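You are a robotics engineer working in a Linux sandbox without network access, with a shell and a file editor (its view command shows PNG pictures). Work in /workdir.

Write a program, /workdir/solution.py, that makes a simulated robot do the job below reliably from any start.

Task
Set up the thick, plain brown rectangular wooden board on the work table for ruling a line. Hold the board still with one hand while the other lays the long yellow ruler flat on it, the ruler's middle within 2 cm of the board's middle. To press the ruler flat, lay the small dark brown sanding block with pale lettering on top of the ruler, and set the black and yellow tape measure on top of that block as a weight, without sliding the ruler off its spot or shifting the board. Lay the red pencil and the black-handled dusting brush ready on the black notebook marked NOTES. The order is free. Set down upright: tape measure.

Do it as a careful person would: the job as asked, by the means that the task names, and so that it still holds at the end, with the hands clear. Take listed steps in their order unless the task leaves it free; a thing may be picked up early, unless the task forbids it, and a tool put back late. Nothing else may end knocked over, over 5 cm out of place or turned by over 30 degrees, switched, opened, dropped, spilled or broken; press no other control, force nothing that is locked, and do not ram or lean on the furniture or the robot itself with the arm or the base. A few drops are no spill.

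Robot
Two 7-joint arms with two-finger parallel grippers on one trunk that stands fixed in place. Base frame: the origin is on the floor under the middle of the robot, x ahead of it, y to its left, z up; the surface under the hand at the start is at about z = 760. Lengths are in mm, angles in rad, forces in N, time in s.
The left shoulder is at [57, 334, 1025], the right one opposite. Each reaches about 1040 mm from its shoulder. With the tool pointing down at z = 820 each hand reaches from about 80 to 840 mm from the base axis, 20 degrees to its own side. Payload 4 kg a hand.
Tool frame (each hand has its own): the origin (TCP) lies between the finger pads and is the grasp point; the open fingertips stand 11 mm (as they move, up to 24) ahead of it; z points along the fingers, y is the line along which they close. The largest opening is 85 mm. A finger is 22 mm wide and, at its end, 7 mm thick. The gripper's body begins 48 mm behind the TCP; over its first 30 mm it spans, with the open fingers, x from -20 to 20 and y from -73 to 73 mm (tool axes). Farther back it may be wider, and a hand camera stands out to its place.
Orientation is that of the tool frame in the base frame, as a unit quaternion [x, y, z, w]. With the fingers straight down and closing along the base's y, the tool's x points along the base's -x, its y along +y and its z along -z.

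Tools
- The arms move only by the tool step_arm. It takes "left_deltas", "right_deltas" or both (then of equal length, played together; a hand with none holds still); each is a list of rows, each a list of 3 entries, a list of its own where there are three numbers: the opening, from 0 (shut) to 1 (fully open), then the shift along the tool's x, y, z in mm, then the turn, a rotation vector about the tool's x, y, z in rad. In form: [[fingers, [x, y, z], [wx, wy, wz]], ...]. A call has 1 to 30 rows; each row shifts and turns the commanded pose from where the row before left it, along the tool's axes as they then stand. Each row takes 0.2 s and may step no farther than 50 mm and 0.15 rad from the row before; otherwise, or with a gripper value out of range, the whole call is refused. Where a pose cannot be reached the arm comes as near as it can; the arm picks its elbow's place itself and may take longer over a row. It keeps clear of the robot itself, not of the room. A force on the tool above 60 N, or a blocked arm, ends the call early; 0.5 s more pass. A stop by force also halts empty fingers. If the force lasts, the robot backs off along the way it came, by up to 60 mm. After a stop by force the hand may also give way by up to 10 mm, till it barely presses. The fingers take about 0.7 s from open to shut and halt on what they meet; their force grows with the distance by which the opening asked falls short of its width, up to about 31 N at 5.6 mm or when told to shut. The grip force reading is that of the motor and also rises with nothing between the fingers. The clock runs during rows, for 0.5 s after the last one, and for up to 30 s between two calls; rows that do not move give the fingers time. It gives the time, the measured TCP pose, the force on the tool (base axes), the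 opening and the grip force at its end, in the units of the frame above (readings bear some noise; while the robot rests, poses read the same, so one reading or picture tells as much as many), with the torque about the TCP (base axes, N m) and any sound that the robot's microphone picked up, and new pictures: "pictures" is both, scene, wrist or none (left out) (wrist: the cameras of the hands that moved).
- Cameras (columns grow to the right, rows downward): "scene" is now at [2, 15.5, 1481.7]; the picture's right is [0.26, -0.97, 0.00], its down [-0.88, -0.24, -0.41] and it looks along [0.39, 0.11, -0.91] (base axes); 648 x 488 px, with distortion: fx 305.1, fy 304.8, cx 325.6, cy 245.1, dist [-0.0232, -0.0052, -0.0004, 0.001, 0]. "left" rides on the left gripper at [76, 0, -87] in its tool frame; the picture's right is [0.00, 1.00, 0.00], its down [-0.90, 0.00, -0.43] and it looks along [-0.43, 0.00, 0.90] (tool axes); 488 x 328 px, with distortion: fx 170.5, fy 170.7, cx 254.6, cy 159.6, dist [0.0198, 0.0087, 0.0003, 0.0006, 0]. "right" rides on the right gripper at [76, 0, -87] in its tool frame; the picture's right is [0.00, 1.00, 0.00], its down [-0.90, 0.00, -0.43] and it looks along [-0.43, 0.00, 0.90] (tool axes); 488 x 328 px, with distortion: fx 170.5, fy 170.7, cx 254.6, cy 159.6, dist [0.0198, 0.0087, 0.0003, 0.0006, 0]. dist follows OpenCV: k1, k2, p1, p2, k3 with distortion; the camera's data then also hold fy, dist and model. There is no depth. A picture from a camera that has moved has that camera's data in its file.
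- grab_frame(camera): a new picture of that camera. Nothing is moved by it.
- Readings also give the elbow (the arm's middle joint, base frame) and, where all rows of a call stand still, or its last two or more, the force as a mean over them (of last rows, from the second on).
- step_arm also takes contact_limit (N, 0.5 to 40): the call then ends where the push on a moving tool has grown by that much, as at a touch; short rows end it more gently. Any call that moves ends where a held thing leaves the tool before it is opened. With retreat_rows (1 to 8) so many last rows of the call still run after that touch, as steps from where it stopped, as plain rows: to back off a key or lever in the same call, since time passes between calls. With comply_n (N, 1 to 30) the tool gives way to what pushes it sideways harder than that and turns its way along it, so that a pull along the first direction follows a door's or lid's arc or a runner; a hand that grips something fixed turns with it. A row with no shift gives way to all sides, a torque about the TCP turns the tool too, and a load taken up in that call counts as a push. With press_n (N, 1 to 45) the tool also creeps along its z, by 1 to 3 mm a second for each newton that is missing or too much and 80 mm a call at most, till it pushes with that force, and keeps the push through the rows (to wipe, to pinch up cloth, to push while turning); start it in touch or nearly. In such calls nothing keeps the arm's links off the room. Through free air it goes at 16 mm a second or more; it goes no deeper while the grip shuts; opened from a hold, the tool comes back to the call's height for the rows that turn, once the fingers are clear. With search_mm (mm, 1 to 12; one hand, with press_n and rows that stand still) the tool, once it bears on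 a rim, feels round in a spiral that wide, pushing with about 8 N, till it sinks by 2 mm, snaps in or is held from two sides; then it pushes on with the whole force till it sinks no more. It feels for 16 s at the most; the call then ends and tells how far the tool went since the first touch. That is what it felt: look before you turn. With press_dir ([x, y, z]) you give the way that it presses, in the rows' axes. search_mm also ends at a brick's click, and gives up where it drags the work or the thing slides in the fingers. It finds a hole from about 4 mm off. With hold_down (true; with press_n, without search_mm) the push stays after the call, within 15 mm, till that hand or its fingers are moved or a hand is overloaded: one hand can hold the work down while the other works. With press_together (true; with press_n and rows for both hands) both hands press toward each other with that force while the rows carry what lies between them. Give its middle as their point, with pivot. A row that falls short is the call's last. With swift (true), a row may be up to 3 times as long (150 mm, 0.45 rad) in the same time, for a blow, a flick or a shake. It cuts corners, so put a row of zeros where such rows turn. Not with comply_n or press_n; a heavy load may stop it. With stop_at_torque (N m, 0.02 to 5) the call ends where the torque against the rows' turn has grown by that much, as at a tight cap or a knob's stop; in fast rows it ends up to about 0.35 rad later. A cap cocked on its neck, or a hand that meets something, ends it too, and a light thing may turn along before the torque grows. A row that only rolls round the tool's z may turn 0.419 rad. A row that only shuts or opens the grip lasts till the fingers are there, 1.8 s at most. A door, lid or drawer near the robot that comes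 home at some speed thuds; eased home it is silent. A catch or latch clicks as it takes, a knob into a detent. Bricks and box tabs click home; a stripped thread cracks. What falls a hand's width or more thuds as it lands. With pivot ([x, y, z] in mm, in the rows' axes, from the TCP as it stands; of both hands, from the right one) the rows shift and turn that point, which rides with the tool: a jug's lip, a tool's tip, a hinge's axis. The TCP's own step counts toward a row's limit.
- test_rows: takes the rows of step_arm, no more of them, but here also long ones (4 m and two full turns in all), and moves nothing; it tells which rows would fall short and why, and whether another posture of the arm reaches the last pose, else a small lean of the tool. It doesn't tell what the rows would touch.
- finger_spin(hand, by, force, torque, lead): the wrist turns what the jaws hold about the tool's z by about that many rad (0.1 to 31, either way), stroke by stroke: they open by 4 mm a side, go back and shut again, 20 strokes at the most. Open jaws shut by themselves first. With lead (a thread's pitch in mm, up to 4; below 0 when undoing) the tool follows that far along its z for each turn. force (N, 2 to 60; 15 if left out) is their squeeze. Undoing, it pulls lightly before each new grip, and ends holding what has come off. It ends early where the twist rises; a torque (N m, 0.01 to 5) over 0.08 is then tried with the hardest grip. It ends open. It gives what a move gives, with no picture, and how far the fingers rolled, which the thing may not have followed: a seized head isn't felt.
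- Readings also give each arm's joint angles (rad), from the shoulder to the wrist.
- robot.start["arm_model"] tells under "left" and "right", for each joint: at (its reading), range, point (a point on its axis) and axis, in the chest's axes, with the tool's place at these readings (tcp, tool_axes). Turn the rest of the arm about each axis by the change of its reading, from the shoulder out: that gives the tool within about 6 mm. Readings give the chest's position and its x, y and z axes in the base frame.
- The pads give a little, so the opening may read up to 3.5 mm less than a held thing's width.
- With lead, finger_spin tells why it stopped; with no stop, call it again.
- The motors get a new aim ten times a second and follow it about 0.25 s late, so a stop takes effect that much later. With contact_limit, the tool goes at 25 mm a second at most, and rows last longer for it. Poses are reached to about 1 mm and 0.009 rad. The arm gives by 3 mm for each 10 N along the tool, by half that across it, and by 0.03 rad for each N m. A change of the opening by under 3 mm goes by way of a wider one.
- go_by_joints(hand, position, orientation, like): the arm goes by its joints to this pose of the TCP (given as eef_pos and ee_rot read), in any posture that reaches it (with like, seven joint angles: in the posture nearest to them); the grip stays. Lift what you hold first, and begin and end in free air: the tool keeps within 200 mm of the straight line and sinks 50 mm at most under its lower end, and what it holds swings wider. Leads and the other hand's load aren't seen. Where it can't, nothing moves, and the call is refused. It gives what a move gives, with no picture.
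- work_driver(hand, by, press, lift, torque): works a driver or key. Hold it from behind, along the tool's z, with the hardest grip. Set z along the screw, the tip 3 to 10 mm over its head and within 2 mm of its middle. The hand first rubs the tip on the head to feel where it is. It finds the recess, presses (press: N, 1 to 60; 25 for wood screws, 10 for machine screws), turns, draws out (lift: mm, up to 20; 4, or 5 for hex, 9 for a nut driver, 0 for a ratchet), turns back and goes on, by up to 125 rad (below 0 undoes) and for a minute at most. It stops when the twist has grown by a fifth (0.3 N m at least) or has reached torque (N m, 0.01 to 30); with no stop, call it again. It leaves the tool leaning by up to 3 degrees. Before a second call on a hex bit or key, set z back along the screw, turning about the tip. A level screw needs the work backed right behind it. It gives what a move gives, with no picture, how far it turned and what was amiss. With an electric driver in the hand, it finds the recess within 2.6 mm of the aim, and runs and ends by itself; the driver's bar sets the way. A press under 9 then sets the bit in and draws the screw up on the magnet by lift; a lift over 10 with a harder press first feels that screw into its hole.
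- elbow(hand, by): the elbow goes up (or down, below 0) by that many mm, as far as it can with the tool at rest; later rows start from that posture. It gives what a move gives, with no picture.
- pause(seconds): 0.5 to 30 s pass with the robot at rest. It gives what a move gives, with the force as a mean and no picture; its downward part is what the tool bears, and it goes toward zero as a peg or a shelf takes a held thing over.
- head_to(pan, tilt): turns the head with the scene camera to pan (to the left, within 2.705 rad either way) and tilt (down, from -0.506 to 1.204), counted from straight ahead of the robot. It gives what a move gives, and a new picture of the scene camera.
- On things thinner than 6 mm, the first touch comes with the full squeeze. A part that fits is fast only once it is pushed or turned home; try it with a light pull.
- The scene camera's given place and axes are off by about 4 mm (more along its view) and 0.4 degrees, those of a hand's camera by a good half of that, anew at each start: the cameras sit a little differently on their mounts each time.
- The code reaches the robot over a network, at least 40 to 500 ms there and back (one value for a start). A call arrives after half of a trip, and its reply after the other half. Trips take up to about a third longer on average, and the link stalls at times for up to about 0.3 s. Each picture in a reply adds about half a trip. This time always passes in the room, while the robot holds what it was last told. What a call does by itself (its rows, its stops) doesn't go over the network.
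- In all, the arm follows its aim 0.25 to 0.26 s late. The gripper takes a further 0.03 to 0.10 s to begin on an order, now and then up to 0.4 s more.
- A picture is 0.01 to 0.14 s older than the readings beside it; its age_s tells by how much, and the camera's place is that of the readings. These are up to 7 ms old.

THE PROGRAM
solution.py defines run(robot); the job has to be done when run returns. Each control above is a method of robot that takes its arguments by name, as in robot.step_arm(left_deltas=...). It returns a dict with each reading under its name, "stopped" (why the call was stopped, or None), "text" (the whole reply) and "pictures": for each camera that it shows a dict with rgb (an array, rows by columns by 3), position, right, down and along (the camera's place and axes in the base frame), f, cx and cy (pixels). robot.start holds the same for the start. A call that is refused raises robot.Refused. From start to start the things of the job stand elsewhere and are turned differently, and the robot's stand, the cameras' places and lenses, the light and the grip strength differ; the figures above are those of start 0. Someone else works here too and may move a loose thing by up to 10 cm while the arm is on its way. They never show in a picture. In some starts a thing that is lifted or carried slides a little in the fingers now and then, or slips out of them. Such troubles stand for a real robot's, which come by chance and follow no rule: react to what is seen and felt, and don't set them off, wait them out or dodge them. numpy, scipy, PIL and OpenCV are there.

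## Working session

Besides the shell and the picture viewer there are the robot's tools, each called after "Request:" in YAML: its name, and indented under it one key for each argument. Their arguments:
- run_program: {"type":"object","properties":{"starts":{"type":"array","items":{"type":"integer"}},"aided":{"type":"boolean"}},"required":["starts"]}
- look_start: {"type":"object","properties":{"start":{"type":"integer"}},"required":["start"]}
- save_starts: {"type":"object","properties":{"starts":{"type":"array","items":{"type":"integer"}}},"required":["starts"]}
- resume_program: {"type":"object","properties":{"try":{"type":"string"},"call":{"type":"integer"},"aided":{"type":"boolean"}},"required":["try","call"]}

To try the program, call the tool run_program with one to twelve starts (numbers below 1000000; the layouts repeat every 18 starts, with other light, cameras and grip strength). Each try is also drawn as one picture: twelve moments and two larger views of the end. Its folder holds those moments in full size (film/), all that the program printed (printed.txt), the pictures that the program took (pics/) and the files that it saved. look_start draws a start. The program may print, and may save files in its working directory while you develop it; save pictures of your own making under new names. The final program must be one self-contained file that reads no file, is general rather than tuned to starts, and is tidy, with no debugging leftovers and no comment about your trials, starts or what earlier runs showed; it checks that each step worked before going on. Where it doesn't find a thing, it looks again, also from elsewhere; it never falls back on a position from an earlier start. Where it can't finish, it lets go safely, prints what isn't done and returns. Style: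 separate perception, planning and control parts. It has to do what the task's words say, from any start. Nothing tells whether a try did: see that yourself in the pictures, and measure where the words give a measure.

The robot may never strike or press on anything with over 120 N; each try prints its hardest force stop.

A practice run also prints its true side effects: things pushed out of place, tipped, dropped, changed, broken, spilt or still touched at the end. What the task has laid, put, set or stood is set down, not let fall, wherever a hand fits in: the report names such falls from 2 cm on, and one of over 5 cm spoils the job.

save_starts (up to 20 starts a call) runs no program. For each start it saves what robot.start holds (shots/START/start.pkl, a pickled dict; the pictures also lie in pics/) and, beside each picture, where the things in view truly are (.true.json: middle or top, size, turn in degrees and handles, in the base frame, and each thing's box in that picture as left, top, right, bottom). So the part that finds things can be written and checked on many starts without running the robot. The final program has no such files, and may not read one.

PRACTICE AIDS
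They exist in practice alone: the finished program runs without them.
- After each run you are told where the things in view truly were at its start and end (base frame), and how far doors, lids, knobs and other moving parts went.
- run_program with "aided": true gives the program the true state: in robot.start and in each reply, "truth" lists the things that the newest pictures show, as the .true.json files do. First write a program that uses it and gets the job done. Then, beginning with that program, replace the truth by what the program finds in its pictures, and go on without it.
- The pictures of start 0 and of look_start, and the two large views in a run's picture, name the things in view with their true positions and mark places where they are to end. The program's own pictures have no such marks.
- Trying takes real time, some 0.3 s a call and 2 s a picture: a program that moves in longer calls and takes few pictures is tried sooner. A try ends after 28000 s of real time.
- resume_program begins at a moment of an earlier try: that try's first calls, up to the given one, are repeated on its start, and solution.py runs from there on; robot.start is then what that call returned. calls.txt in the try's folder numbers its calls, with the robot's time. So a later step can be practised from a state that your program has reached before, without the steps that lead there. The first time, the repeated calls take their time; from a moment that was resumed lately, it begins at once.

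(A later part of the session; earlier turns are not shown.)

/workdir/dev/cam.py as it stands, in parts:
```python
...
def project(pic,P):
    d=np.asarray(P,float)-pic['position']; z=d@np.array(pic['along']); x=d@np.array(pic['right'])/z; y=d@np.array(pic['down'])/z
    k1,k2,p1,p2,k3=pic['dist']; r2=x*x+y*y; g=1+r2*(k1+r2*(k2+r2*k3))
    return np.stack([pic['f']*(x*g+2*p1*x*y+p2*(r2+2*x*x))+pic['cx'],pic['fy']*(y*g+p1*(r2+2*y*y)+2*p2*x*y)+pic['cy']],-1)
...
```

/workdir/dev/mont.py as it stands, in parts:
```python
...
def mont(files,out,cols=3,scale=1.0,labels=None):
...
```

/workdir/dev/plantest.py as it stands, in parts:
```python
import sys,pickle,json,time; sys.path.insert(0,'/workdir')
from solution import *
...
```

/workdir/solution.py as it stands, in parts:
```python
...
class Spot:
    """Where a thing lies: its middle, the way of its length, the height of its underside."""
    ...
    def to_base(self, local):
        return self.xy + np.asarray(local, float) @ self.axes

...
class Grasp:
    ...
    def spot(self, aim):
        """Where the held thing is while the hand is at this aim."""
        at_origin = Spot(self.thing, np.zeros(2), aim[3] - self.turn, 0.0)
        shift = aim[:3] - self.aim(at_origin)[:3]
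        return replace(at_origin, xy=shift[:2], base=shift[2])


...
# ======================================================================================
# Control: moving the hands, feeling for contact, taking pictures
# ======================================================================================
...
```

Request:
run_program:
  starts: [38,39,40,41,42,43,44,45,46]
  aided: true

```text
start 38: the program ran to its end; ended at 64 s after 43 calls; force stops 0; side effects: none; picture: runs/011_start38/film.png
truly, at the start (base frame, mm): ruler middle [306.0, 521.0, 761.0], turned -90.0 degrees; mahogany blank middle [330.0, 80.0, 775.0], turned -90.0 degrees; sanding block middle [785.0, -330.0, 766.0], turned -86.0 degrees; tape measure middle [340.0, 241.0, 793.0], turned -81.0 degrees; pencil middle [201.0, 149.0, 764.0], turned 92.0 degrees; notebook middle [344.0, -209.0, 766.0], turned -55.0 degrees; dusting brush middle [647.0, 107.0, 771.0], turned -15.0 degrees; oil spray button middle [660.0, -200.0, 877.0], slid to -0.0 (shut 0.0, open 5.0); microfibre cloth middle [591.0, -144.0, 778.0], its own corners [[521.0, -85.0, 793.0], [537.0, -217.0, 763.0], [678.0, -159.0, 777.0], [642.0, -93.0, 786.0]], 43% lying open; wrench case lid middle [620.0, 307.0, 765.0], turned to 180.0 degrees (shut 0.0, open 180.0); sanitiser lid middle [604.0, 424.0, 781.0], turned to -0.0 degrees (shut 0.0, open 100.0); guitar pick middle [619.0, 313.0, 764.0], turned -85.0 degrees; long hex key middle [635.0, 283.0, 766.0], turned -67.0 degrees; sanitiser start button middle [632.0, 426.0, 787.0], slid to -0.0 (shut 0.0, open 1.0); long hex bit middle [675.0, 280.0, 783.0], turned -90.0 degrees; long hex bit middle [683.0, 280.0, 783.0], turned -90.0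 degrees
truly, at the end (base frame, mm): ruler middle [306.0, 521.0, 761.0], turned -90.0 degrees; mahogany blank middle [330.0, 80.0, 775.0], turned -90.0 degrees; sanding block middle [785.0, -330.0, 766.0], turned -86.0 degrees; tape measure middle [340.0, 241.0, 793.0], turned -81.0 degrees; pencil middle [201.0, 149.0, 764.0], turned 92.0 degrees; notebook middle [344.0, -209.0, 766.0], turned -55.0 degrees; dusting brush middle [647.0, 107.0, 771.0], turned -15.0 degrees; wax block middle [738.0, -215.0, 770.0], turned -90.0 degrees; sixth tuning peg middle [896.0, -255.0, 787.0], turned to 0.0 degrees (shut 0.0, open 360.0); fifth tuning peg middle [892.0, -230.0, 791.0], turned to 0.0 degrees (shut 0.0, open 360.0); small screw middle [811.0, -190.0, 765.0], turned 100.0 degrees; guitar pick middle [770.0, -181.0, 763.0], turned -30.0 degrees; parts box lid middle [710.0, -188.0, 783.0], turned -84.0 degrees; fourth tuning peg middle [888.0, -205.0, 795.0], turned to 0.0 degrees (shut 0.0, open 360.0); small parts box middle [710.0, -188.0, 770.0], turned -84.0 degrees; fretboard oil bottle middle [660.0, -200.0, 813.0], turned 175.0 degrees
truly, parts that move: oil spray button slides from 0 (shut) to 5 (open) mm: -0 at the start, -0 to -0 on the way, -0 at the end; wrench case lid turns from 0 (shut) to 180 (open) degrees: 180 at the start, 180 to 180 on the way, 180 at the end; sanitiser lid turns from 0 (shut) to 100 (open) degrees: -0 at the start, -0 to -0 on the way, -0 at the end; sanitiser start button slides from 0 (shut) to 1 (open) mm: -0 at the start, -0 to -0 on the way, -0 at the end; file case lid turns from 0 (shut) to 180 (open) degrees: 180 at the start, 180 to 180 on the way, 180 at the end; winder chuck turns from 0 (shut) to 360 (open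) degrees: -0 at the start, -0 to -0 on the way, -0 at the end; winder trigger slides from 0 (shut) to 4 (open) mm: -0 at the start, -0 to -0 on the way, -0 at the end; sixth tuning peg turns from 0 (shut) to 360 (open) degrees: 0 at the start, 0 to 0 on the way, 0 at the end

start 39: the program ran to its end; ended at 74 s after 41 calls; force stops 0; side effects: none; picture: runs/011_start39/film.png
truly, at the start (base frame, mm): ruler middle [276.0, 382.0, 761.0], turned -90.0 degrees; mahogany blank middle [283.0, 84.0, 775.0], turned 1.0 degrees; sanding block middle [785.0, -330.0, 766.0], turned -86.0 degrees; tape measure middle [212.0, 235.0, 793.0], turned 170.0 degrees; pencil middle [275.0, -40.0, 764.0], turned 174.0 degrees; notebook middle [330.0, -205.0, 766.0], turned -77.0 degrees; dusting brush middle [647.0, 107.0, 771.0], turned -15.0 degrees; oil spray button middle [660.0, -200.0, 877.0], slid to -0.0 (shut 0.0, open 5.0); microfibre cloth middle [591.0, -144.0, 778.0], its own corners [[521.0, -85.0, 793.0], [537.0, -217.0, 763.0], [678.0, -159.0, 777.0], [642.0, -93.0, 786.0]], 43% lying open; fretboard oil bottle middle [660.0, -200.0, 813.0], turned 175.0 degrees; long hex key middle [635.0, 283.0, 766.0], turned -67.0 degrees; wrench case lid middle [620.0, 307.0, 765.0], turned to 180.0 degrees (shut 0.0, open 180.0); guitar pick middle [619.0, 313.0, 764.0], turned -85.0 degrees; long hex bit middle [675.0, 280.0, 783.0], turned -90.0 degrees; long hex bit middle [683.0, 280.0, 783.0], turned -90.0 degrees; long hex bit middle [691.0, 280.0, 783.0], turned -90.0 degrees
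truly, at the end (base frame, mm): ruler middle [276.0, 382.0, 761.0], turned -90.0 degrees; mahogany blank middle [283.0, 84.0, 775.0], turned 1.0 degrees; sanding block middle [785.0, -330.0, 766.0], turned -86.0 degrees; tape measure middle [212.0, 235.0, 793.0], turned 170.0 degrees; pencil middle [275.0, -40.0, 764.0], turned 174.0 degrees; notebook middle [330.0, -205.0, 766.0], turned -77.0 degrees; dusting brush middle [647.0, 107.0, 771.0], turned -15.0 degrees; wax block middle [738.0, -215.0, 770.0], turned -90.0 degrees; sixth tuning peg middle [896.0, -255.0, 787.0], turned to 0.0 degrees (shut 0.0, open 360.0); fifth tuning peg middle [892.0, -230.0, 791.0], turned to 0.0 degrees (shut 0.0, open 360.0); small screw middle [811.0, -190.0, 765.0], turned 100.0 degrees; guitar pick middle [770.0, -181.0, 763.0], turned -30.0 degrees; fourth tuning peg middle [888.0, -205.0, 795.0], turned to 0.0 degrees (shut 0.0, open 360.0); parts box lid middle [710.0, -188.0, 783.0], turned -84.0 degrees; small parts box middle [710.0, -188.0, 770.0], turned -84.0 degrees; fretboard oil bottle middle [660.0, -200.0, 813.0], turned 175.0 degrees
truly, parts that move: oil spray button slides from 0 (shut) to 5 (open) mm: -0 at the start, -0 to -0 on the way, -0 at the end; wrench case lid turns from 0 (shut) to 180 (open) degrees: 180 at the start, 180 to 180 on the way, 180 at the end; file case lid turns from 0 (shut) to 180 (open) degrees: 180 at the start, 180 to 180 on the way, 180 at the end; sanitiser lid turns from 0 (shut) to 100 (open) degrees: -0 at the start, -0 to -0 on the way, -0 at the end; winder chuck turns from 0 (shut) to 360 (open) degrees: -0 at the start, -0 to -0 on the way, -0 at the end; sanitiser start button slides from 0 (shut) to 1 (open) mm: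 -0 at the start, -0 to -0 on the way, -0 at the end; first tuning peg turns from 0 (shut) to 360 (open) degrees: 0 at the start, 0 to 0 on the way, 0 at the end; sixth tuning peg turns from 0 (shut) to 360 (open) degrees: 0 at the start, 0 to 0 on the way, 0 at the end

start 40: the program ran to its end; ended at 52 s after 39 calls; force stops 0; side effects: none; picture: runs/011_start40/film.png
truly, at the start (base frame, mm): ruler middle [289.0, 564.0, 761.0], turned -90.0 degrees; mahogany blank middle [269.0, 179.0, 775.0], turned 7.0 degrees; sanding block middle [785.0, -280.0, 766.0], turned -86.0 degrees; tape measure middle [395.0, 425.0, 793.0], turned -5.0 degrees; pencil middle [381.0, -37.0, 764.0], turned 94.0 degrees; notebook middle [258.0, -150.0, 766.0], turned 13.0 degrees; dusting brush middle [647.0, 157.0, 771.0], turned -15.0 degrees; wrench case lid middle [620.0, 357.0, 765.0], turned to 180.0 degrees (shut 0.0, open 180.0); long hex key middle [635.0, 333.0, 766.0], turned -67.0 degrees; guitar pick middle [619.0, 363.0, 764.0], turned -85.0 degrees; long hex bit middle [675.0, 330.0, 783.0], turned -90.0 degrees; long hex bit middle [683.0, 330.0, 783.0], turned -90.0 degrees; long hex bit middle [691.0, 330.0, 783.0], turned -90.0 degrees; sanitiser lid middle [604.0, 474.0, 781.0], turned to -0.0 degrees (shut 0.0, open 100.0); short hex bit middle [694.0, 386.0, 784.0], turned -90.0 degrees; sanitiser start button middle [632.0, 476.0, 787.0], slid to -0.0 (shut 0.0, open 1.0)
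truly, at the end (base frame, mm): ruler middle [289.0, 564.0, 761.0], turned -90.0 degrees; mahogany blank middle [269.0, 179.0, 775.0], turned 7.0 degrees; sanding block middle [761.0, -330.0, 767.0], turned -87.0 degrees; tape measure middle [395.0, 425.0, 793.0], turned -5.0 degrees; pencil middle [381.0, -37.0, 764.0], turned 94.0 degrees; notebook middle [258.0, -150.0, 766.0], turned 13.0 degrees; dusting brush middle [647.0, 157.0, 771.0], turned -15.0 degrees; wax block middle [738.0, -165.0, 770.0], turned -90.0 degrees; sixth tuning peg middle [896.0, -205.0, 787.0], turned to 0.0 degrees (shut 0.0, open 360.0); fifth tuning peg middle [892.0, -180.0, 791.0], turned to 0.0 degrees (shut 0.0, open 360.0); small screw middle [811.0, -140.0, 765.0], turned 100.0 degrees; guitar pick middle [770.0, -131.0, 763.0], turned -30.0 degrees; parts box lid middle [710.0, -138.0, 783.0], turned -84.0 degrees; fourth tuning peg middle [888.0, -155.0, 795.0], turned to 0.0 degrees (shut 0.0, open 360.0); small parts box middle [710.0, -138.0, 770.0], turned -84.0 degrees; fretboard oil bottle middle [660.0, -150.0, 813.0], turned 175.0 degrees
truly, parts that move: wrench case lid turns from 0 (shut) to 180 (open) degrees: 180 at the start, 180 to 180 on the way, 180 at the end; sanitiser lid turns from 0 (shut) to 100 (open) degrees: -0 at the start, -0 to -0 on the way, -0 at the end; sanitiser start button slides from 0 (shut) to 1 (open) mm: -0 at the start, -0 to -0 on the way, -0 at the end; oil spray button slides from 0 (shut) to 5 (open) mm: -0 at the start, -0 to -0 on the way, -0 at the end; file case lid turns from 0 (shut) to 180 (open) degrees: 180 at the start, 180 to 180 on the way, 180 at the end; winder chuck turns from 0 (shut) to 360 (open) degrees: -0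 at the start, -0 to -0 on the way, -0 at the end; winder trigger slides from 0 (shut) to 4 (open) mm: -0 at the start, -0 to -0 on the way, -0 at the end; sixth tuning peg turns from 0 (shut) to 360 (open) degrees: 0 at the start, 0 to 0 on the way, 0 at the end

start 41: the program ran to its end; ended at 75 s after 41 calls; force stops 0; side effects: none; picture: runs/011_start41/film.png
truly, at the start (base frame, mm): ruler middle [246.0, 437.0, 761.0], turned -90.0 degrees; mahogany blank middle [336.0, 160.0, 775.0], turned -172.0 degrees; sanding block middle [835.0, -280.0, 766.0], turned -86.0 degrees; tape measure middle [450.0, 424.0, 793.0], turned -36.0 degrees; pencil middle [326.0, -71.0, 764.0], turned 78.0 degrees; notebook middle [454.0, -151.0, 766.0], turned -9.0 degrees; dusting brush middle [697.0, 157.0, 771.0], turned -15.0 degrees; oil spray button middle [711.0, -150.0, 877.0], slid to -0.0 (shut 0.0, open 5.0); microfibre cloth middle [641.0, -94.0, 778.0], its own corners [[571.0, -35.0, 793.0], [587.0, -167.0, 763.0], [729.0, -108.0, 777.0], [692.0, -43.0, 786.0]], 43% lying open; fretboard oil bottle middle [711.0, -150.0, 813.0], turned 175.0 degrees; parts box lid middle [760.0, -138.0, 783.0], turned -84.0 degrees; file case lid middle [671.0, 38.0, 763.0], turned to 180.0 degrees (shut 0.0, open 180.0); small parts box middle [760.0, -138.0, 770.0], turned -84.0 degrees; long hex key middle [685.0, 333.0, 766.0], turned -67.0 degrees; wrench case lid middle [670.0, 357.0, 765.0], turned to 180.0 degrees (shut 0.0, open 180.0); guitar pick middle [669.0, 364.0, 764.0], turned -85.0 degrees
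truly, at the end (base frame, mm): ruler middle [246.0, 437.0, 761.0], turned -90.0 degrees; mahogany blank middle [336.0, 160.0, 775.0], turned -172.0 degrees; sanding block middle [835.0, -280.0, 766.0], turned -86.0 degrees; tape measure middle [450.0, 424.0, 793.0], turned -36.0 degrees; pencil middle [326.0, -71.0, 764.0], turned 78.0 degrees; notebook middle [454.0, -151.0, 766.0], turned -9.0 degrees; dusting brush middle [697.0, 157.0, 771.0], turned -15.0 degrees; wax block middle [788.0, -165.0, 770.0], turned -90.0 degrees; sixth tuning peg middle [946.0, -205.0, 787.0], turned to 0.0 degrees (shut 0.0, open 360.0); fifth tuning peg middle [942.0, -180.0, 791.0], turned to 0.0 degrees (shut 0.0, open 360.0); small screw middle [861.0, -140.0, 765.0], turned 100.0 degrees; guitar pick middle [820.0, -131.0, 763.0], turned -30.0 degrees; parts box lid middle [760.0, -138.0, 783.0], turned -84.0 degrees; fourth tuning peg middle [938.0, -155.0, 795.0], turned to 0.0 degrees (shut 0.0, open 360.0); small parts box middle [760.0, -138.0, 770.0], turned -84.0 degrees; fretboard oil bottle middle [711.0, -150.0, 813.0], turned 175.0 degrees
truly, parts that move: oil spray button slides from 0 (shut) to 5 (open) mm: -0 at the start, -0 to -0 on the way, -0 at the end; file case lid turns from 0 (shut) to 180 (open) degrees: 180 at the start, 180 to 180 on the way, 180 at the end; wrench case lid turns from 0 (shut) to 180 (open) degrees: 180 at the start, 180 to 180 on the way, 180 at the end; sanitiser lid turns from 0 (shut) to 100 (open) degrees: -0 at the start, -0 to -0 on the way, -0 at the end; winder chuck turns from 0 (shut) to 360 (open) degrees: -0 at the start, -0 to -0 on the way, -0 at the end; sanitiser start button slides from 0 (shut) to 1 (open) mm: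 -0 at the start, -0 to -0 on the way, -0 at the end; winder trigger slides from 0 (shut) to 4 (open) mm: -0 at the start, -0 to -0 on the way, -0 at the end; sixth tuning peg turns from 0 (shut) to 360 (open) degrees: 0 at the start, 0 to 0 on the way, 0 at the end

start 42: the program ran to its end; ended at 58 s after 39 calls; force stops 0; side effects: none; picture: runs/011_start42/film.png
truly, at the start (base frame, mm): ruler middle [351.0, 556.0, 761.0], turned -90.0 degrees; mahogany blank middle [312.0, 95.0, 775.0], turned 12.0 degrees; sanding block middle [785.0, -280.0, 766.0], turned -86.0 degrees; tape measure middle [331.0, 243.0, 793.0], turned -41.0 degrees; pencil middle [401.0, -13.0, 764.0], turned -179.0 degrees; notebook middle [340.0, -158.0, 766.0], turned -101.0 degrees; dusting brush middle [647.0, 157.0, 771.0], turned -15.0 degrees; oil spray button middle [661.0, -150.0, 877.0], slid to -0.0 (shut 0.0, open 5.0); microfibre cloth middle [591.0, -94.0, 778.0], its own corners [[521.0, -35.0, 793.0], [537.0, -167.0, 763.0], [679.0, -108.0, 777.0], [642.0, -43.0, 786.0]], 43% lying open; fretboard oil bottle middle [661.0, -150.0, 813.0], turned 175.0 degrees; parts box lid middle [710.0, -138.0, 783.0], turned -84.0 degrees; small parts box middle [710.0, -138.0, 770.0], turned -84.0 degrees; file case lid middle [621.0, 38.0, 763.0], turned to 180.0 degrees (shut 0.0, open 180.0); wax block middle [738.0, -165.0, 770.0], turned -90.0 degrees; file case middle [679.0, 38.0, 766.0], turned -90.0 degrees; nut file middle [664.0, 33.0, 766.0], turned -89.0 degrees
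truly, at the end (base frame, mm): ruler middle [351.0, 556.0, 761.0], turned -90.0 degrees; mahogany blank middle [312.0, 95.0, 775.0], turned 12.0 degrees; sanding block middle [785.0, -280.0, 766.0], turned -86.0 degrees; tape measure middle [331.0, 243.0, 793.0], turned -41.0 degrees; pencil middle [401.0, -13.0, 764.0], turned -179.0 degrees; notebook middle [340.0, -158.0, 766.0], turned -101.0 degrees; dusting brush middle [647.0, 157.0, 771.0], turned -15.0 degrees; wax block middle [738.0, -165.0, 770.0], turned -90.0 degrees; sixth tuning peg middle [896.0, -205.0, 787.0], turned to 0.0 degrees (shut 0.0, open 360.0); fifth tuning peg middle [892.0, -180.0, 791.0], turned to 0.0 degrees (shut 0.0, open 360.0); small screw middle [811.0, -140.0, 765.0], turned 100.0 degrees; guitar pick middle [770.0, -131.0, 763.0], turned -30.0 degrees; parts box lid middle [710.0, -138.0, 783.0], turned -84.0 degrees; fourth tuning peg middle [888.0, -155.0, 795.0], turned to 0.0 degrees (shut 0.0, open 360.0); small parts box middle [710.0, -138.0, 770.0], turned -84.0 degrees; fretboard oil bottle middle [661.0, -150.0, 813.0], turned 175.0 degrees
truly, parts that move: oil spray button slides from 0 (shut) to 5 (open) mm: -0 at the start, -0 to -0 on the way, -0 at the end; file case lid turns from 0 (shut) to 180 (open) degrees: 180 at the start, 180 to 180 on the way, 180 at the end; winder chuck turns from 0 (shut) to 360 (open) degrees: -0 at the start, -0 to -0 on the way, -0 at the end; sanitiser lid turns from 0 (shut) to 100 (open) degrees: -0 at the start, -0 to -0 on the way, -0 at the end; sanitiser start button slides from 0 (shut) to 1 (open) mm: -0 at the start, -0 to -0 on the way, -0 at the end; winder trigger slides from 0 (shut) to 4 (open) mm: -0 at the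 start, -0 to -0 on the way, -0 at the end; wrench case lid turns from 0 (shut) to 180 (open) degrees: 180 at the start, 180 to 180 on the way, 180 at the end; sixth tuning peg turns from 0 (shut) to 360 (open) degrees: 0 at the start, 0 to 0 on the way, 0 at the end

start 43: the program ran to its end; ended at 60 s after 41 calls; force stops 0; side effects: none; picture: runs/011_start43/film.png
truly, at the start (base frame, mm): ruler middle [283.0, 403.0, 761.0], turned -90.0 degrees; mahogany blank middle [330.0, 80.0, 775.0], turned -90.0 degrees; sanding block middle [785.0, -330.0, 766.0], turned -86.0 degrees; tape measure middle [389.0, 353.0, 793.0], turned -156.0 degrees; pencil middle [224.0, -57.0, 764.0], turned 98.0 degrees; notebook middle [370.0, -192.0, 766.0], turned 88.0 degrees; dusting brush middle [647.0, 107.0, 771.0], turned -15.0 degrees; oil spray button middle [661.0, -200.0, 877.0], slid to -0.0 (shut 0.0, open 5.0); long hex key middle [635.0, 283.0, 766.0], turned -67.0 degrees; wrench case lid middle [620.0, 307.0, 765.0], turned to 180.0 degrees (shut 0.0, open 180.0); long hex bit middle [675.0, 280.0, 783.0], turned -90.0 degrees; guitar pick middle [619.0, 314.0, 764.0], turned -85.0 degrees; long hex bit middle [683.0, 280.0, 783.0], turned -90.0 degrees; microfibre cloth middle [591.0, -144.0, 778.0], its own corners [[521.0, -85.0, 793.0], [537.0, -217.0, 763.0], [679.0, -158.0, 777.0], [642.0, -93.0, 786.0]], 43% lying open; long hex bit middle [691.0, 280.0, 783.0], turned -90.0 degrees; fretboard oil bottle middle [661.0, -200.0, 813.0], turned 175.0 degrees
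truly, at the end (base frame, mm): ruler middle [283.0, 403.0, 761.0], turned -90.0 degrees; mahogany blank middle [330.0, 80.0, 775.0], turned -90.0 degrees; sanding block middle [785.0, -330.0, 766.0], turned -86.0 degrees; tape measure middle [389.0, 353.0, 793.0], turned -156.0 degrees; pencil middle [224.0, -57.0, 764.0], turned 98.0 degrees; notebook middle [370.0, -192.0, 766.0], turned 88.0 degrees; dusting brush middle [647.0, 107.0, 771.0], turned -15.0 degrees; wax block middle [738.0, -215.0, 770.0], turned -90.0 degrees; sixth tuning peg middle [896.0, -255.0, 787.0], turned to 0.0 degrees (shut 0.0, open 360.0); fifth tuning peg middle [892.0, -230.0, 791.0], turned to 0.0 degrees (shut 0.0, open 360.0); small screw middle [811.0, -190.0, 765.0], turned 100.0 degrees; guitar pick middle [770.0, -181.0, 763.0], turned -30.0 degrees; parts box lid middle [710.0, -188.0, 783.0], turned -84.0 degrees; fourth tuning peg middle [888.0, -205.0, 795.0], turned to 0.0 degrees (shut 0.0, open 360.0); small parts box middle [710.0, -188.0, 770.0], turned -84.0 degrees; fretboard oil bottle middle [661.0, -200.0, 813.0], turned 175.0 degrees
truly, parts that move: oil spray button slides from 0 (shut) to 5 (open) mm: -0 at the start, -0 to -0 on the way, -0 at the end; wrench case lid turns from 0 (shut) to 180 (open) degrees: 180 at the start, 180 to 180 on the way, 180 at the end; file case lid turns from 0 (shut) to 180 (open) degrees: 180 at the start, 180 to 180 on the way, 180 at the end; sanitiser lid turns from 0 (shut) to 100 (open) degrees: -0 at the start, -0 to -0 on the way, -0 at the end; winder chuck turns from 0 (shut) to 360 (open) degrees: -0 at the start, -0 to -0 on the way, -0 at the end; sanitiser start button slides from 0 (shut) to 1 (open) mm: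 -0 at the start, -0 to -0 on the way, -0 at the end; sixth tuning peg turns from 0 (shut) to 360 (open) degrees: 0 at the start, 0 to 0 on the way, 0 at the end; fifth tuning peg turns from 0 (shut) to 360 (open) degrees: 0 at the start, 0 to 0 on the way, 0 at the end

start 44: the program ran to its end; ended at 62 s after 38 calls; force stops 0; side effects: none; picture: runs/011_start44/film.png
truly, at the start (base frame, mm): ruler middle [848.0, 497.0, 761.0], turned -135.0 degrees; mahogany blank middle [674.0, 152.0, 775.0], turned -44.0 degrees; sanding block middle [746.0, -435.0, 766.0], turned -131.0 degrees; tape measure middle [682.0, 312.0, 793.0], turned 173.0 degrees; pencil middle [566.0, 135.0, 764.0], turned 139.0 degrees; notebook middle [538.0, -40.0, 766.0], turned 36.0 degrees; dusting brush middle [958.0, -28.0, 771.0], turned -60.0 degrees; oil spray button middle [750.0, -255.0, 877.0], slid to -0.0 (shut 0.0, open 5.0); fretboard oil bottle middle [750.0, -255.0, 813.0], turned 130.0 degrees; microfibre cloth middle [741.0, -166.0, 778.0], its own corners [[732.0, -74.0, 793.0], [650.0, -179.0, 763.0], [792.0, -238.0, 777.0], [813.0, -166.0, 786.0]], 43% lying open; parts box lid middle [793.0, -281.0, 783.0], turned -129.0 degrees; small parts box middle [793.0, -281.0, 770.0], turned -129.0 degrees; wax block middle [794.0, -321.0, 770.0], turned -135.0 degrees; guitar pick middle [841.0, -318.0, 763.0], turned -75.0 degrees; radius gauge middle [858.0, -275.0, 765.0], turned -40.0 degrees; file case lid middle [855.0, -94.0, 763.0], turned to 180.0 degrees (shut 0.0, open 180.0)
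truly, at the end (base frame, mm): ruler middle [848.0, 497.0, 761.0], turned -135.0 degrees; mahogany blank middle [642.0, 182.0, 775.0], turned -43.0 degrees; sanding block middle [746.0, -435.0, 766.0], turned -131.0 degrees; tape measure middle [682.0, 312.0, 793.0], turned 173.0 degrees; pencil middle [566.0, 135.0, 764.0], turned 139.0 degrees; notebook middle [538.0, -40.0, 766.0], turned 36.0 degrees; dusting brush middle [958.0, -28.0, 771.0], turned -60.0 degrees; wax block middle [794.0, -321.0, 770.0], turned -135.0 degrees; sixth tuning peg middle [878.0, -460.0, 787.0], turned to 0.0 degrees (shut 0.0, open 360.0); fifth tuning peg middle [893.0, -439.0, 791.0], turned to 0.0 degrees (shut 0.0, open 360.0); small screw middle [864.0, -354.0, 765.0], turned 55.0 degrees; guitar pick middle [841.0, -318.0, 763.0], turned -75.0 degrees; fourth tuning peg middle [907.0, -419.0, 795.0], turned to 0.0 degrees (shut 0.0, open 360.0); parts box lid middle [793.0, -281.0, 783.0], turned -129.0 degrees; small parts box middle [793.0, -281.0, 770.0], turned -129.0 degrees; fretboard oil bottle middle [750.0, -255.0, 813.0], turned 130.0 degrees
truly, parts that move: oil spray button slides from 0 (shut) to 5 (open) mm: -0 at the start, -0 to -0 on the way, -0 at the end; file case lid turns from 0 (shut) to 180 (open) degrees: 180 at the start, 180 to 180 on the way, 180 at the end; sanitiser lid turns from 0 (shut) to 100 (open) degrees: -0 at the start, -0 to -0 on the way, -0 at the end; wrench case lid turns from 0 (shut) to 180 (open) degrees: 180 at the start, 180 to 180 on the way, 180 at the end; sixth tuning peg turns from 0 (shut) to 360 (open) degrees: 0 at the start, 0 to 0 on the way, 0 at the end; fifth tuning peg turns from 0 (shut) to 360 (open) degrees: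 0 at the start, 0 to 0 on the way, 0 at the end; fourth tuning peg turns from 0 (shut) to 360 (open) degrees: 0 at the start, 0 to 0 on the way, 0 at the end; third tuning peg turns from 0 (shut) to 360 (open) degrees: 0 at the start, 0 to 0 on the way, 0 at the end

start 45: the program ran to its end; ended at 54 s after 38 calls; force stops 0; side effects: none; picture: runs/011_start45/film.png
truly, at the start (base frame, mm): ruler middle [219.0, 538.0, 761.0], turned -90.0 degrees; mahogany blank middle [273.0, 156.0, 775.0], turned 157.0 degrees; sanding block middle [785.0, -280.0, 766.0], turned -86.0 degrees; tape measure middle [364.0, 484.0, 793.0], turned -24.0 degrees; pencil middle [320.0, -10.0, 764.0], turned 0.0 degrees; notebook middle [357.0, -157.0, 766.0], turned -14.0 degrees; dusting brush middle [647.0, 157.0, 771.0], turned -15.0 degrees; oil spray button middle [660.0, -150.0, 877.0], slid to -0.0 (shut 0.0, open 5.0); microfibre cloth middle [591.0, -94.0, 778.0], its own corners [[521.0, -35.0, 793.0], [537.0, -167.0, 763.0], [678.0, -109.0, 777.0], [642.0, -43.0, 786.0]], 43% lying open; fretboard oil bottle middle [660.0, -150.0, 813.0], turned 175.0 degrees; parts box lid middle [710.0, -138.0, 783.0], turned -84.0 degrees; file case lid middle [621.0, 38.0, 763.0], turned to 180.0 degrees (shut 0.0, open 180.0); wax block middle [738.0, -165.0, 770.0], turned -90.0 degrees; radius gauge middle [752.0, -88.0, 765.0], turned 5.0 degrees; file case middle [679.0, 38.0, 766.0], turned -90.0 degrees; gauge wallet middle [729.0, -22.0, 761.0], turned -90.0 degrees
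truly, at the end (base frame, mm): ruler middle [219.0, 538.0, 761.0], turned -90.0 degrees; mahogany blank middle [273.0, 156.0, 775.0], turned 157.0 degrees; sanding block middle [785.0, -280.0, 766.0], turned -86.0 degrees; tape measure middle [364.0, 484.0, 793.0], turned -24.0 degrees; pencil middle [320.0, -10.0, 764.0], turned 0.0 degrees; notebook middle [357.0, -157.0, 766.0], turned -14.0 degrees; dusting brush middle [647.0, 157.0, 771.0], turned -15.0 degrees; wax block middle [738.0, -165.0, 770.0], turned -90.0 degrees; sixth tuning peg middle [896.0, -205.0, 787.0], turned to 0.0 degrees (shut 0.0, open 360.0); fifth tuning peg middle [892.0, -180.0, 791.0], turned to 0.0 degrees (shut 0.0, open 360.0); small screw middle [811.0, -140.0, 765.0], turned 100.0 degrees; guitar pick middle [770.0, -131.0, 763.0], turned -30.0 degrees; parts box lid middle [710.0, -138.0, 783.0], turned -84.0 degrees; fourth tuning peg middle [888.0, -155.0, 795.0], turned to 0.0 degrees (shut 0.0, open 360.0); small parts box middle [710.0, -138.0, 770.0], turned -84.0 degrees; fretboard oil bottle middle [660.0, -150.0, 813.0], turned 175.0 degrees
truly, parts that move: oil spray button slides from 0 (shut) to 5 (open) mm: -0 at the start, -0 to -0 on the way, -0 at the end; file case lid turns from 0 (shut) to 180 (open) degrees: 180 at the start, 180 to 180 on the way, 180 at the end; winder chuck turns from 0 (shut) to 360 (open) degrees: -0 at the start, -0 to -0 on the way, -0 at the end; sanitiser lid turns from 0 (shut) to 100 (open) degrees: -0 at the start, -0 to -0 on the way, -0 at the end; sanitiser start button slides from 0 (shut) to 1 (open) mm: -0 at the start, -0 to -0 on the way, -0 at the end; wrench case lid turns from 0 (shut) to 180 (open) degrees: 180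 at the start, 180 to 180 on the way, 180 at the end; winder trigger slides from 0 (shut) to 4 (open) mm: -0 at the start, -0 to -0 on the way, -0 at the end; sixth tuning peg turns from 0 (shut) to 360 (open) degrees: 0 at the start, 0 to 0 on the way, 0 at the end

start 46: the program ran to its end; ended at 70 s after 41 calls; force stops 0; side effects: none; picture: runs/011_start46/film.png
truly, at the start (base frame, mm): ruler middle [309.0, 332.0, 761.0], turned -90.0 degrees; mahogany blank middle [385.0, 44.0, 775.0], turned 81.0 degrees; sanding block middle [885.0, -430.0, 766.0], turned -86.0 degrees; tape measure middle [439.0, 317.0, 793.0], turned -107.0 degrees; pencil middle [299.0, -206.0, 764.0], turned -94.0 degrees; notebook middle [490.0, -216.0, 766.0], turned 33.0 degrees; dusting brush middle [747.0, 7.0, 771.0], turned -15.0 degrees; oil spray button middle [761.0, -300.0, 877.0], slid to -0.0 (shut 0.0, open 5.0); microfibre cloth middle [691.0, -244.0, 778.0], its own corners [[621.0, -185.0, 793.0], [637.0, -317.0, 763.0], [779.0, -258.0, 777.0], [742.0, -193.0, 786.0]], 43% lying open; fretboard oil bottle middle [761.0, -300.0, 813.0], turned 175.0 degrees; file case lid middle [721.0, -112.0, 763.0], turned to 180.0 degrees (shut 0.0, open 180.0); parts box lid middle [810.0, -288.0, 783.0], turned -84.0 degrees; small parts box middle [810.0, -288.0, 770.0], turned -84.0 degrees; nut file middle [764.0, -117.0, 766.0], turned -89.0 degrees; file case middle [779.0, -112.0, 766.0], turned -90.0 degrees; nut file middle [779.0, -115.0, 766.0], turned -90.0 degrees
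truly, at the end (base frame, mm): ruler middle [309.0, 332.0, 761.0], turned -90.0 degrees; mahogany blank middle [385.0, 44.0, 775.0], turned 81.0 degrees; sanding block middle [885.0, -430.0, 766.0], turned -86.0 degrees; tape measure middle [439.0, 317.0, 793.0], turned -107.0 degrees; pencil middle [299.0, -206.0, 764.0], turned -94.0 degrees; notebook middle [490.0, -216.0, 766.0], turned 33.0 degrees; dusting brush middle [747.0, 7.0, 771.0], turned -15.0 degrees; wax block middle [838.0, -315.0, 770.0], turned -90.0 degrees; sixth tuning peg middle [996.0, -355.0, 787.0], turned to 0.0 degrees (shut 0.0, open 360.0); fifth tuning peg middle [992.0, -330.0, 791.0], turned to 0.0 degrees (shut 0.0, open 360.0); small screw middle [911.0, -290.0, 765.0], turned 100.0 degrees; parts box lid middle [810.0, -288.0, 783.0], turned -84.0 degrees; guitar pick middle [870.0, -281.0, 763.0], turned -30.0 degrees; fourth tuning peg middle [988.0, -305.0, 795.0], turned to 0.0 degrees (shut 0.0, open 360.0); small parts box middle [810.0, -288.0, 770.0], turned -84.0 degrees; fretboard oil bottle middle [761.0, -300.0, 813.0], turned 175.0 degrees
truly, parts that move: oil spray button slides from 0 (shut) to 5 (open) mm: -0 at the start, -0 to -0 on the way, -0 at the end; file case lid turns from 0 (shut) to 180 (open) degrees: 180 at the start, 180 to 180 on the way, 180 at the end; sanitiser lid turns from 0 (shut) to 100 (open) degrees: -0 at the start, -0 to -0 on the way, -0 at the end; winder chuck turns from 0 (shut) to 360 (open) degrees: -0 at the start, -0 to -0 on the way, -0 at the end; sanitiser start button slides from 0 (shut) to 1 (open) mm: -0 at the start, -0 to -0 on the way, -0 at the end; wrench case lid turns from 0 (shut) to 180 (open) degrees: 180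 at the start, 180 to 180 on the way, 180 at the end; winder trigger slides from 0 (shut) to 4 (open) mm: -0 at the start, -0 to -0 on the way, -0 at the end; first tuning peg turns from 0 (shut) to 360 (open) degrees: 0 at the start, 0 to 0 on the way, 0 at the end
```

```bash
cd /workdir; cat > dev/data.py <<'EOF'
"""Dataset of (picture, reading, truth spots) for perception work."""
import pickle,glob,json,sys,numpy as np
sys.path.insert(0,'/workdir/dev')
NAMES={'mahogany blank':'BOARD','notebook':'NOTEBOOK','ruler':'RULER','sanding block':'BLOCK','tape measure':'TAPE','pencil':'PENCIL','dusting brush':'BRUSH'}
def tspots(S,truth):
    out={}
    for t in truth:
        if t['name'] in NAMES:
            th=getattr(S,NAMES[t['name']])
            yaw=np.radians(t['yaw'])+(np.pi/2 if th in (S.BLOCK,S.NOTEBOOK) else 0)
            out[th]=S.Spot(th,np.array(t['centre'][:2]),yaw,t['foot_top_z'][0] if t['foot_top_z'][0]>762 else 760.)
    return out
def starts(S):
    for d in sorted(glob.glob('/workdir/shots/*'),key=lambda d:int(d.split('/')[-1])):
        r=pickle.load(open(d+'/start.pkl','rb')); sp={}
        for c in ('scene','left','right'): sp.update(tspots(S,json.load(open(f'{d}/pics/000_{c}.true.json'))['things']))
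        yield int(d.split('/')[-1]),r,sp
def logs(S,pat='*'):
    for f in sorted(glob.glob(f'/workdir/runs/{pat}/log.pkl')):
        L=pickle.load(open(f,'rb'))
        if not isinstance(L[0],tuple) or 'truth' not in L[0][2]: continue
        sp={}; out=[]
        for tag,name,r,held in L:
            now=tspots(S,r['truth']); sp={**sp,**now}
            out.append(dict(run=f.split('/')[-2],tag=tag,thing=getattr(S,NAMES.get(name,''),None) or next((t for t in S.THINGS if t.name==name),None),r=r,spots=sp,seen=set(now),held=held or {}))
        yield out
EOF
cat > /tmp/st.py <<'EOF'
import sys; sys.path[:0]=['/workdir','/workdir/dev']
import solution as S, numpy as np, cv2
from data import *; from cam import project
np.set_printoptions(precision=2,suppress=True,linewidth=200)
def ref(rgb):
    p=rgb[::4,::4].reshape(-1,3).astype(float); r,g,b=p.T
    m=(r>70)&(r<245)&(g<0.58*r)&(g>0.25*r)&(b<0.4*r)
    return np.median(p[m],0),m.mean()
def med(pic,spot,fx=0.8,fy=0.6,off=(0,0)):
    t=spot.thing; L=np.array([[a,b] for a in np.linspace(-1,1,15)*t.length/2*fx+off[0] for b in np.linspace(-1,1,5)*t.width/2*fy+off[1]])
    px=project(pic,np.c_[spot.to_base(L),np.full(len(L),spot.top-(2 if t in(S.PENCIL,) else 6 if t in (S.BRUSH,S.TAPE) else 0))]).round().astype(int)
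    h,w=pic['rgb'].shape[:2]; ok=(px>=0).all(1)&(px[:,0]<w)&(px[:,1]<(h if h>400 else 185))
    if ok.mean()<0.5: return None
    return np.median(pic['rgb'][px[ok,1],px[ok,0]],0)
rows={t:[] for t in S.THINGS}; refs=[]
for L in logs(S,'011*'):
    line=[]
    for e in L:
        if e['tag'] not in('survey','hover'): continue
        for c,pic in e['r']['pictures'].items():
            T,fr=ref(pic['rgb']); line.append(f"{c[0]}{T.astype(int)}")
            for t in (S.THINGS if c=='scene' else [e['thing']]):
                m=med(pic,e['spots'][t],fy=0.2 if t in(S.PENCIL,S.BRUSH) else 0.6)
                if m is not None: rows[t].append((c=='scene',m,T))
    print(L[0]['run'][4:],' '.join(line).replace('  ',' '))
def feat(m,T): 
    return [m[0]/T[0],m[1]/m[0]-T[1]/T[0],m[2]/m[0]-T[2]/T[0],(m[1]-m[2])/max(m[0]-m[2],1)-(T[1]-T[2])/(T[0]-T[2]),m[1]/m[0],m[2]/m[0]]
for t,R in rows.items():
    for sc in (True,False):
        F=np.array([feat(m,T) for s,m,T in R if s==sc]); print(t.name[:8].ljust(8),'scene' if sc else 'wrist',' '.join(f'{a:5.2f}..{b:5.2f}' for a,b in zip(F.min(0),F.max(0))))
EOF
python3 /tmp/st.py
```

```text
start38 s[146 70 33] l[157 80 41] r[138 71 37] l[158 78 39] l[150 75 36] r[127 65 34] r[127 64 32] r[121 60 29]
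start39 s[140 70 33] r[203 107 55] r[191 100 56] l[121 62 29] l[134 68 30] l[114 57 29] r[185 94 53] r[170 84 42]
start40 s[101 49 24] l[128 66 34] l[137 71 39] l[111 55 30] l[131 65 32] l[113 55 28] r[121 58 33] r[115 54 28]
start41 s[137 68 32] r[154 74 35] l[160 81 39] l[142 73 42] l[136 67 32] r[159 75 41] r[147 71 38] r[129 60 30]
start42 s[132 67 33] l[138 74 40] l[134 71 38] l[123 64 36] l[139 74 38] r[134 69 40] r[137 67 37] r[123 60 32]
start43 s[174 86 43] r[154 76 40] l[139 69 38] l[130 64 36] l[135 65 30] l[115 53 25] r[137 65 34] r[119 55 28]
start44 s[118 57 27] l[165 87 45] l[140 72 40] l[152 80 43] l[149 78 43] l[116 56 29] r[126 60 33] r[123 59 28]
start45 s[126 61 29] l[165 90 51] l[152 81 43] l[168 87 47] l[141 74 38] r[152 76 41] r[163 76 39] r[157 74 38]
start46 s[136 67 32] r[142 71 39] l[164 85 53] l[161 79 42] l[167 82 43] l[156 73 39] r[147 72 41] r[142 68 36]
board    scene  1.27.. 1.47  0.11.. 0.14  0.10.. 0.14  0.06.. 0.07  0.59.. 0.64  0.32.. 0.39
board    wrist  1.26.. 1.35  0.09.. 0.12  0.05.. 0.13  0.06.. 0.09  0.58.. 0.64  0.34.. 0.41
notebook scene  0.48.. 0.94  0.41.. 0.52  0.61.. 0.81 -5.32.. 0.38  0.89.. 1.02  0.84.. 1.06
notebook wrist  0.45.. 0.64  0.32.. 0.39  0.42.. 0.55 -0.09.. 0.13  0.80.. 0.88  0.68.. 0.80
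ruler    scene  1.47.. 1.82  0.35.. 0.50  0.11.. 0.24  0.41.. 0.66  0.83.. 1.00  0.34.. 0.49
ruler    wrist  1.26.. 1.80  0.31.. 0.47  0.08.. 0.27  0.38.. 0.65  0.81.. 1.00  0.35.. 0.54
sanding  scene  0.66.. 0.78  0.08.. 0.17  0.14.. 0.22 -0.02.. 0.07  0.57.. 0.66  0.38.. 0.45
sanding  wrist  0.61.. 0.72  0.14.. 0.18  0.15.. 0.22  0.04.. 0.07  0.60.. 0.68  0.39.. 0.48
tape mea scene  0.64.. 0.77  0.34.. 0.43  0.43.. 0.62  0.04.. 0.31  0.84.. 0.92  0.65.. 0.85
tape mea wrist  0.64.. 0.72  0.35.. 0.46  0.48.. 0.68 -0.04.. 0.32  0.89.. 0.99  0.80.. 0.97
pencil   scene  0.88.. 1.66 -0.16.. 0.42 -0.07.. 0.68 -0.32..-0.08  0.32.. 0.92  0.15.. 0.91
pencil   wrist  0.97.. 1.37 -0.25..-0.01 -0.10.. 0.20 -0.28..-0.17  0.27.. 0.50  0.20.. 0.47
dusting  scene  0.31.. 1.27  0.32.. 0.48  0.43.. 0.67 -0.34.. 0.46  0.81.. 0.96  0.67.. 0.92
dusting  wrist  0.78.. 0.99  0.22.. 0.40  0.27.. 0.61 -0.12.. 0.26  0.72.. 0.92  0.51.. 0.90
```

```bash
cd /workdir; cat > /tmp/st2.py <<'EOF'
import sys; sys.path[:0]=['/workdir','/workdir/dev']
import solution as S, numpy as np, cv2
from data import *; from cam import project; from mont import mont
Ls=list(logs(S,'011*'))
def pick(i,tag,th=None):
    e=next(e for e in Ls[i] if e['tag']==tag and (th is None or e['thing'] is th)); return list(e['r']['pictures'].values())[0]
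pics=[pick(2,'survey'),pick(5,'survey'),pick(6,'survey'),pick(2,'hover',S.PENCIL),pick(5,'hover',S.BLOCK),pick(6,'hover',S.BOARD)]
ims=[]
for p in pics:
    rgb=p['rgb']
    if rgb.shape[0]>400: rgb=rgb[90:418,110:598]
    f=cv2.GaussianBlur(rgb.astype(np.float32),(0,0),0.7); r,g,b=f[...,0],f[...,1],f[...,2]
    h=(g-b)/np.maximum(r-b,15); s=(r-b)/np.maximum(r,10)
    cm=lambda a,lo,hi:cv2.applyColorMap((np.clip((a-lo)/(hi-lo),0,1)*255).astype(np.uint8),cv2.COLORMAP_TURBO)
    ims+=[rgb[...,::-1].copy(),cm(h,0.1,0.6),cm(s,0,0.9)]
mont(ims,'view/a.png',3,1.0)
EOF
python3 /tmp/st2.py
```

```text
(no output)
```

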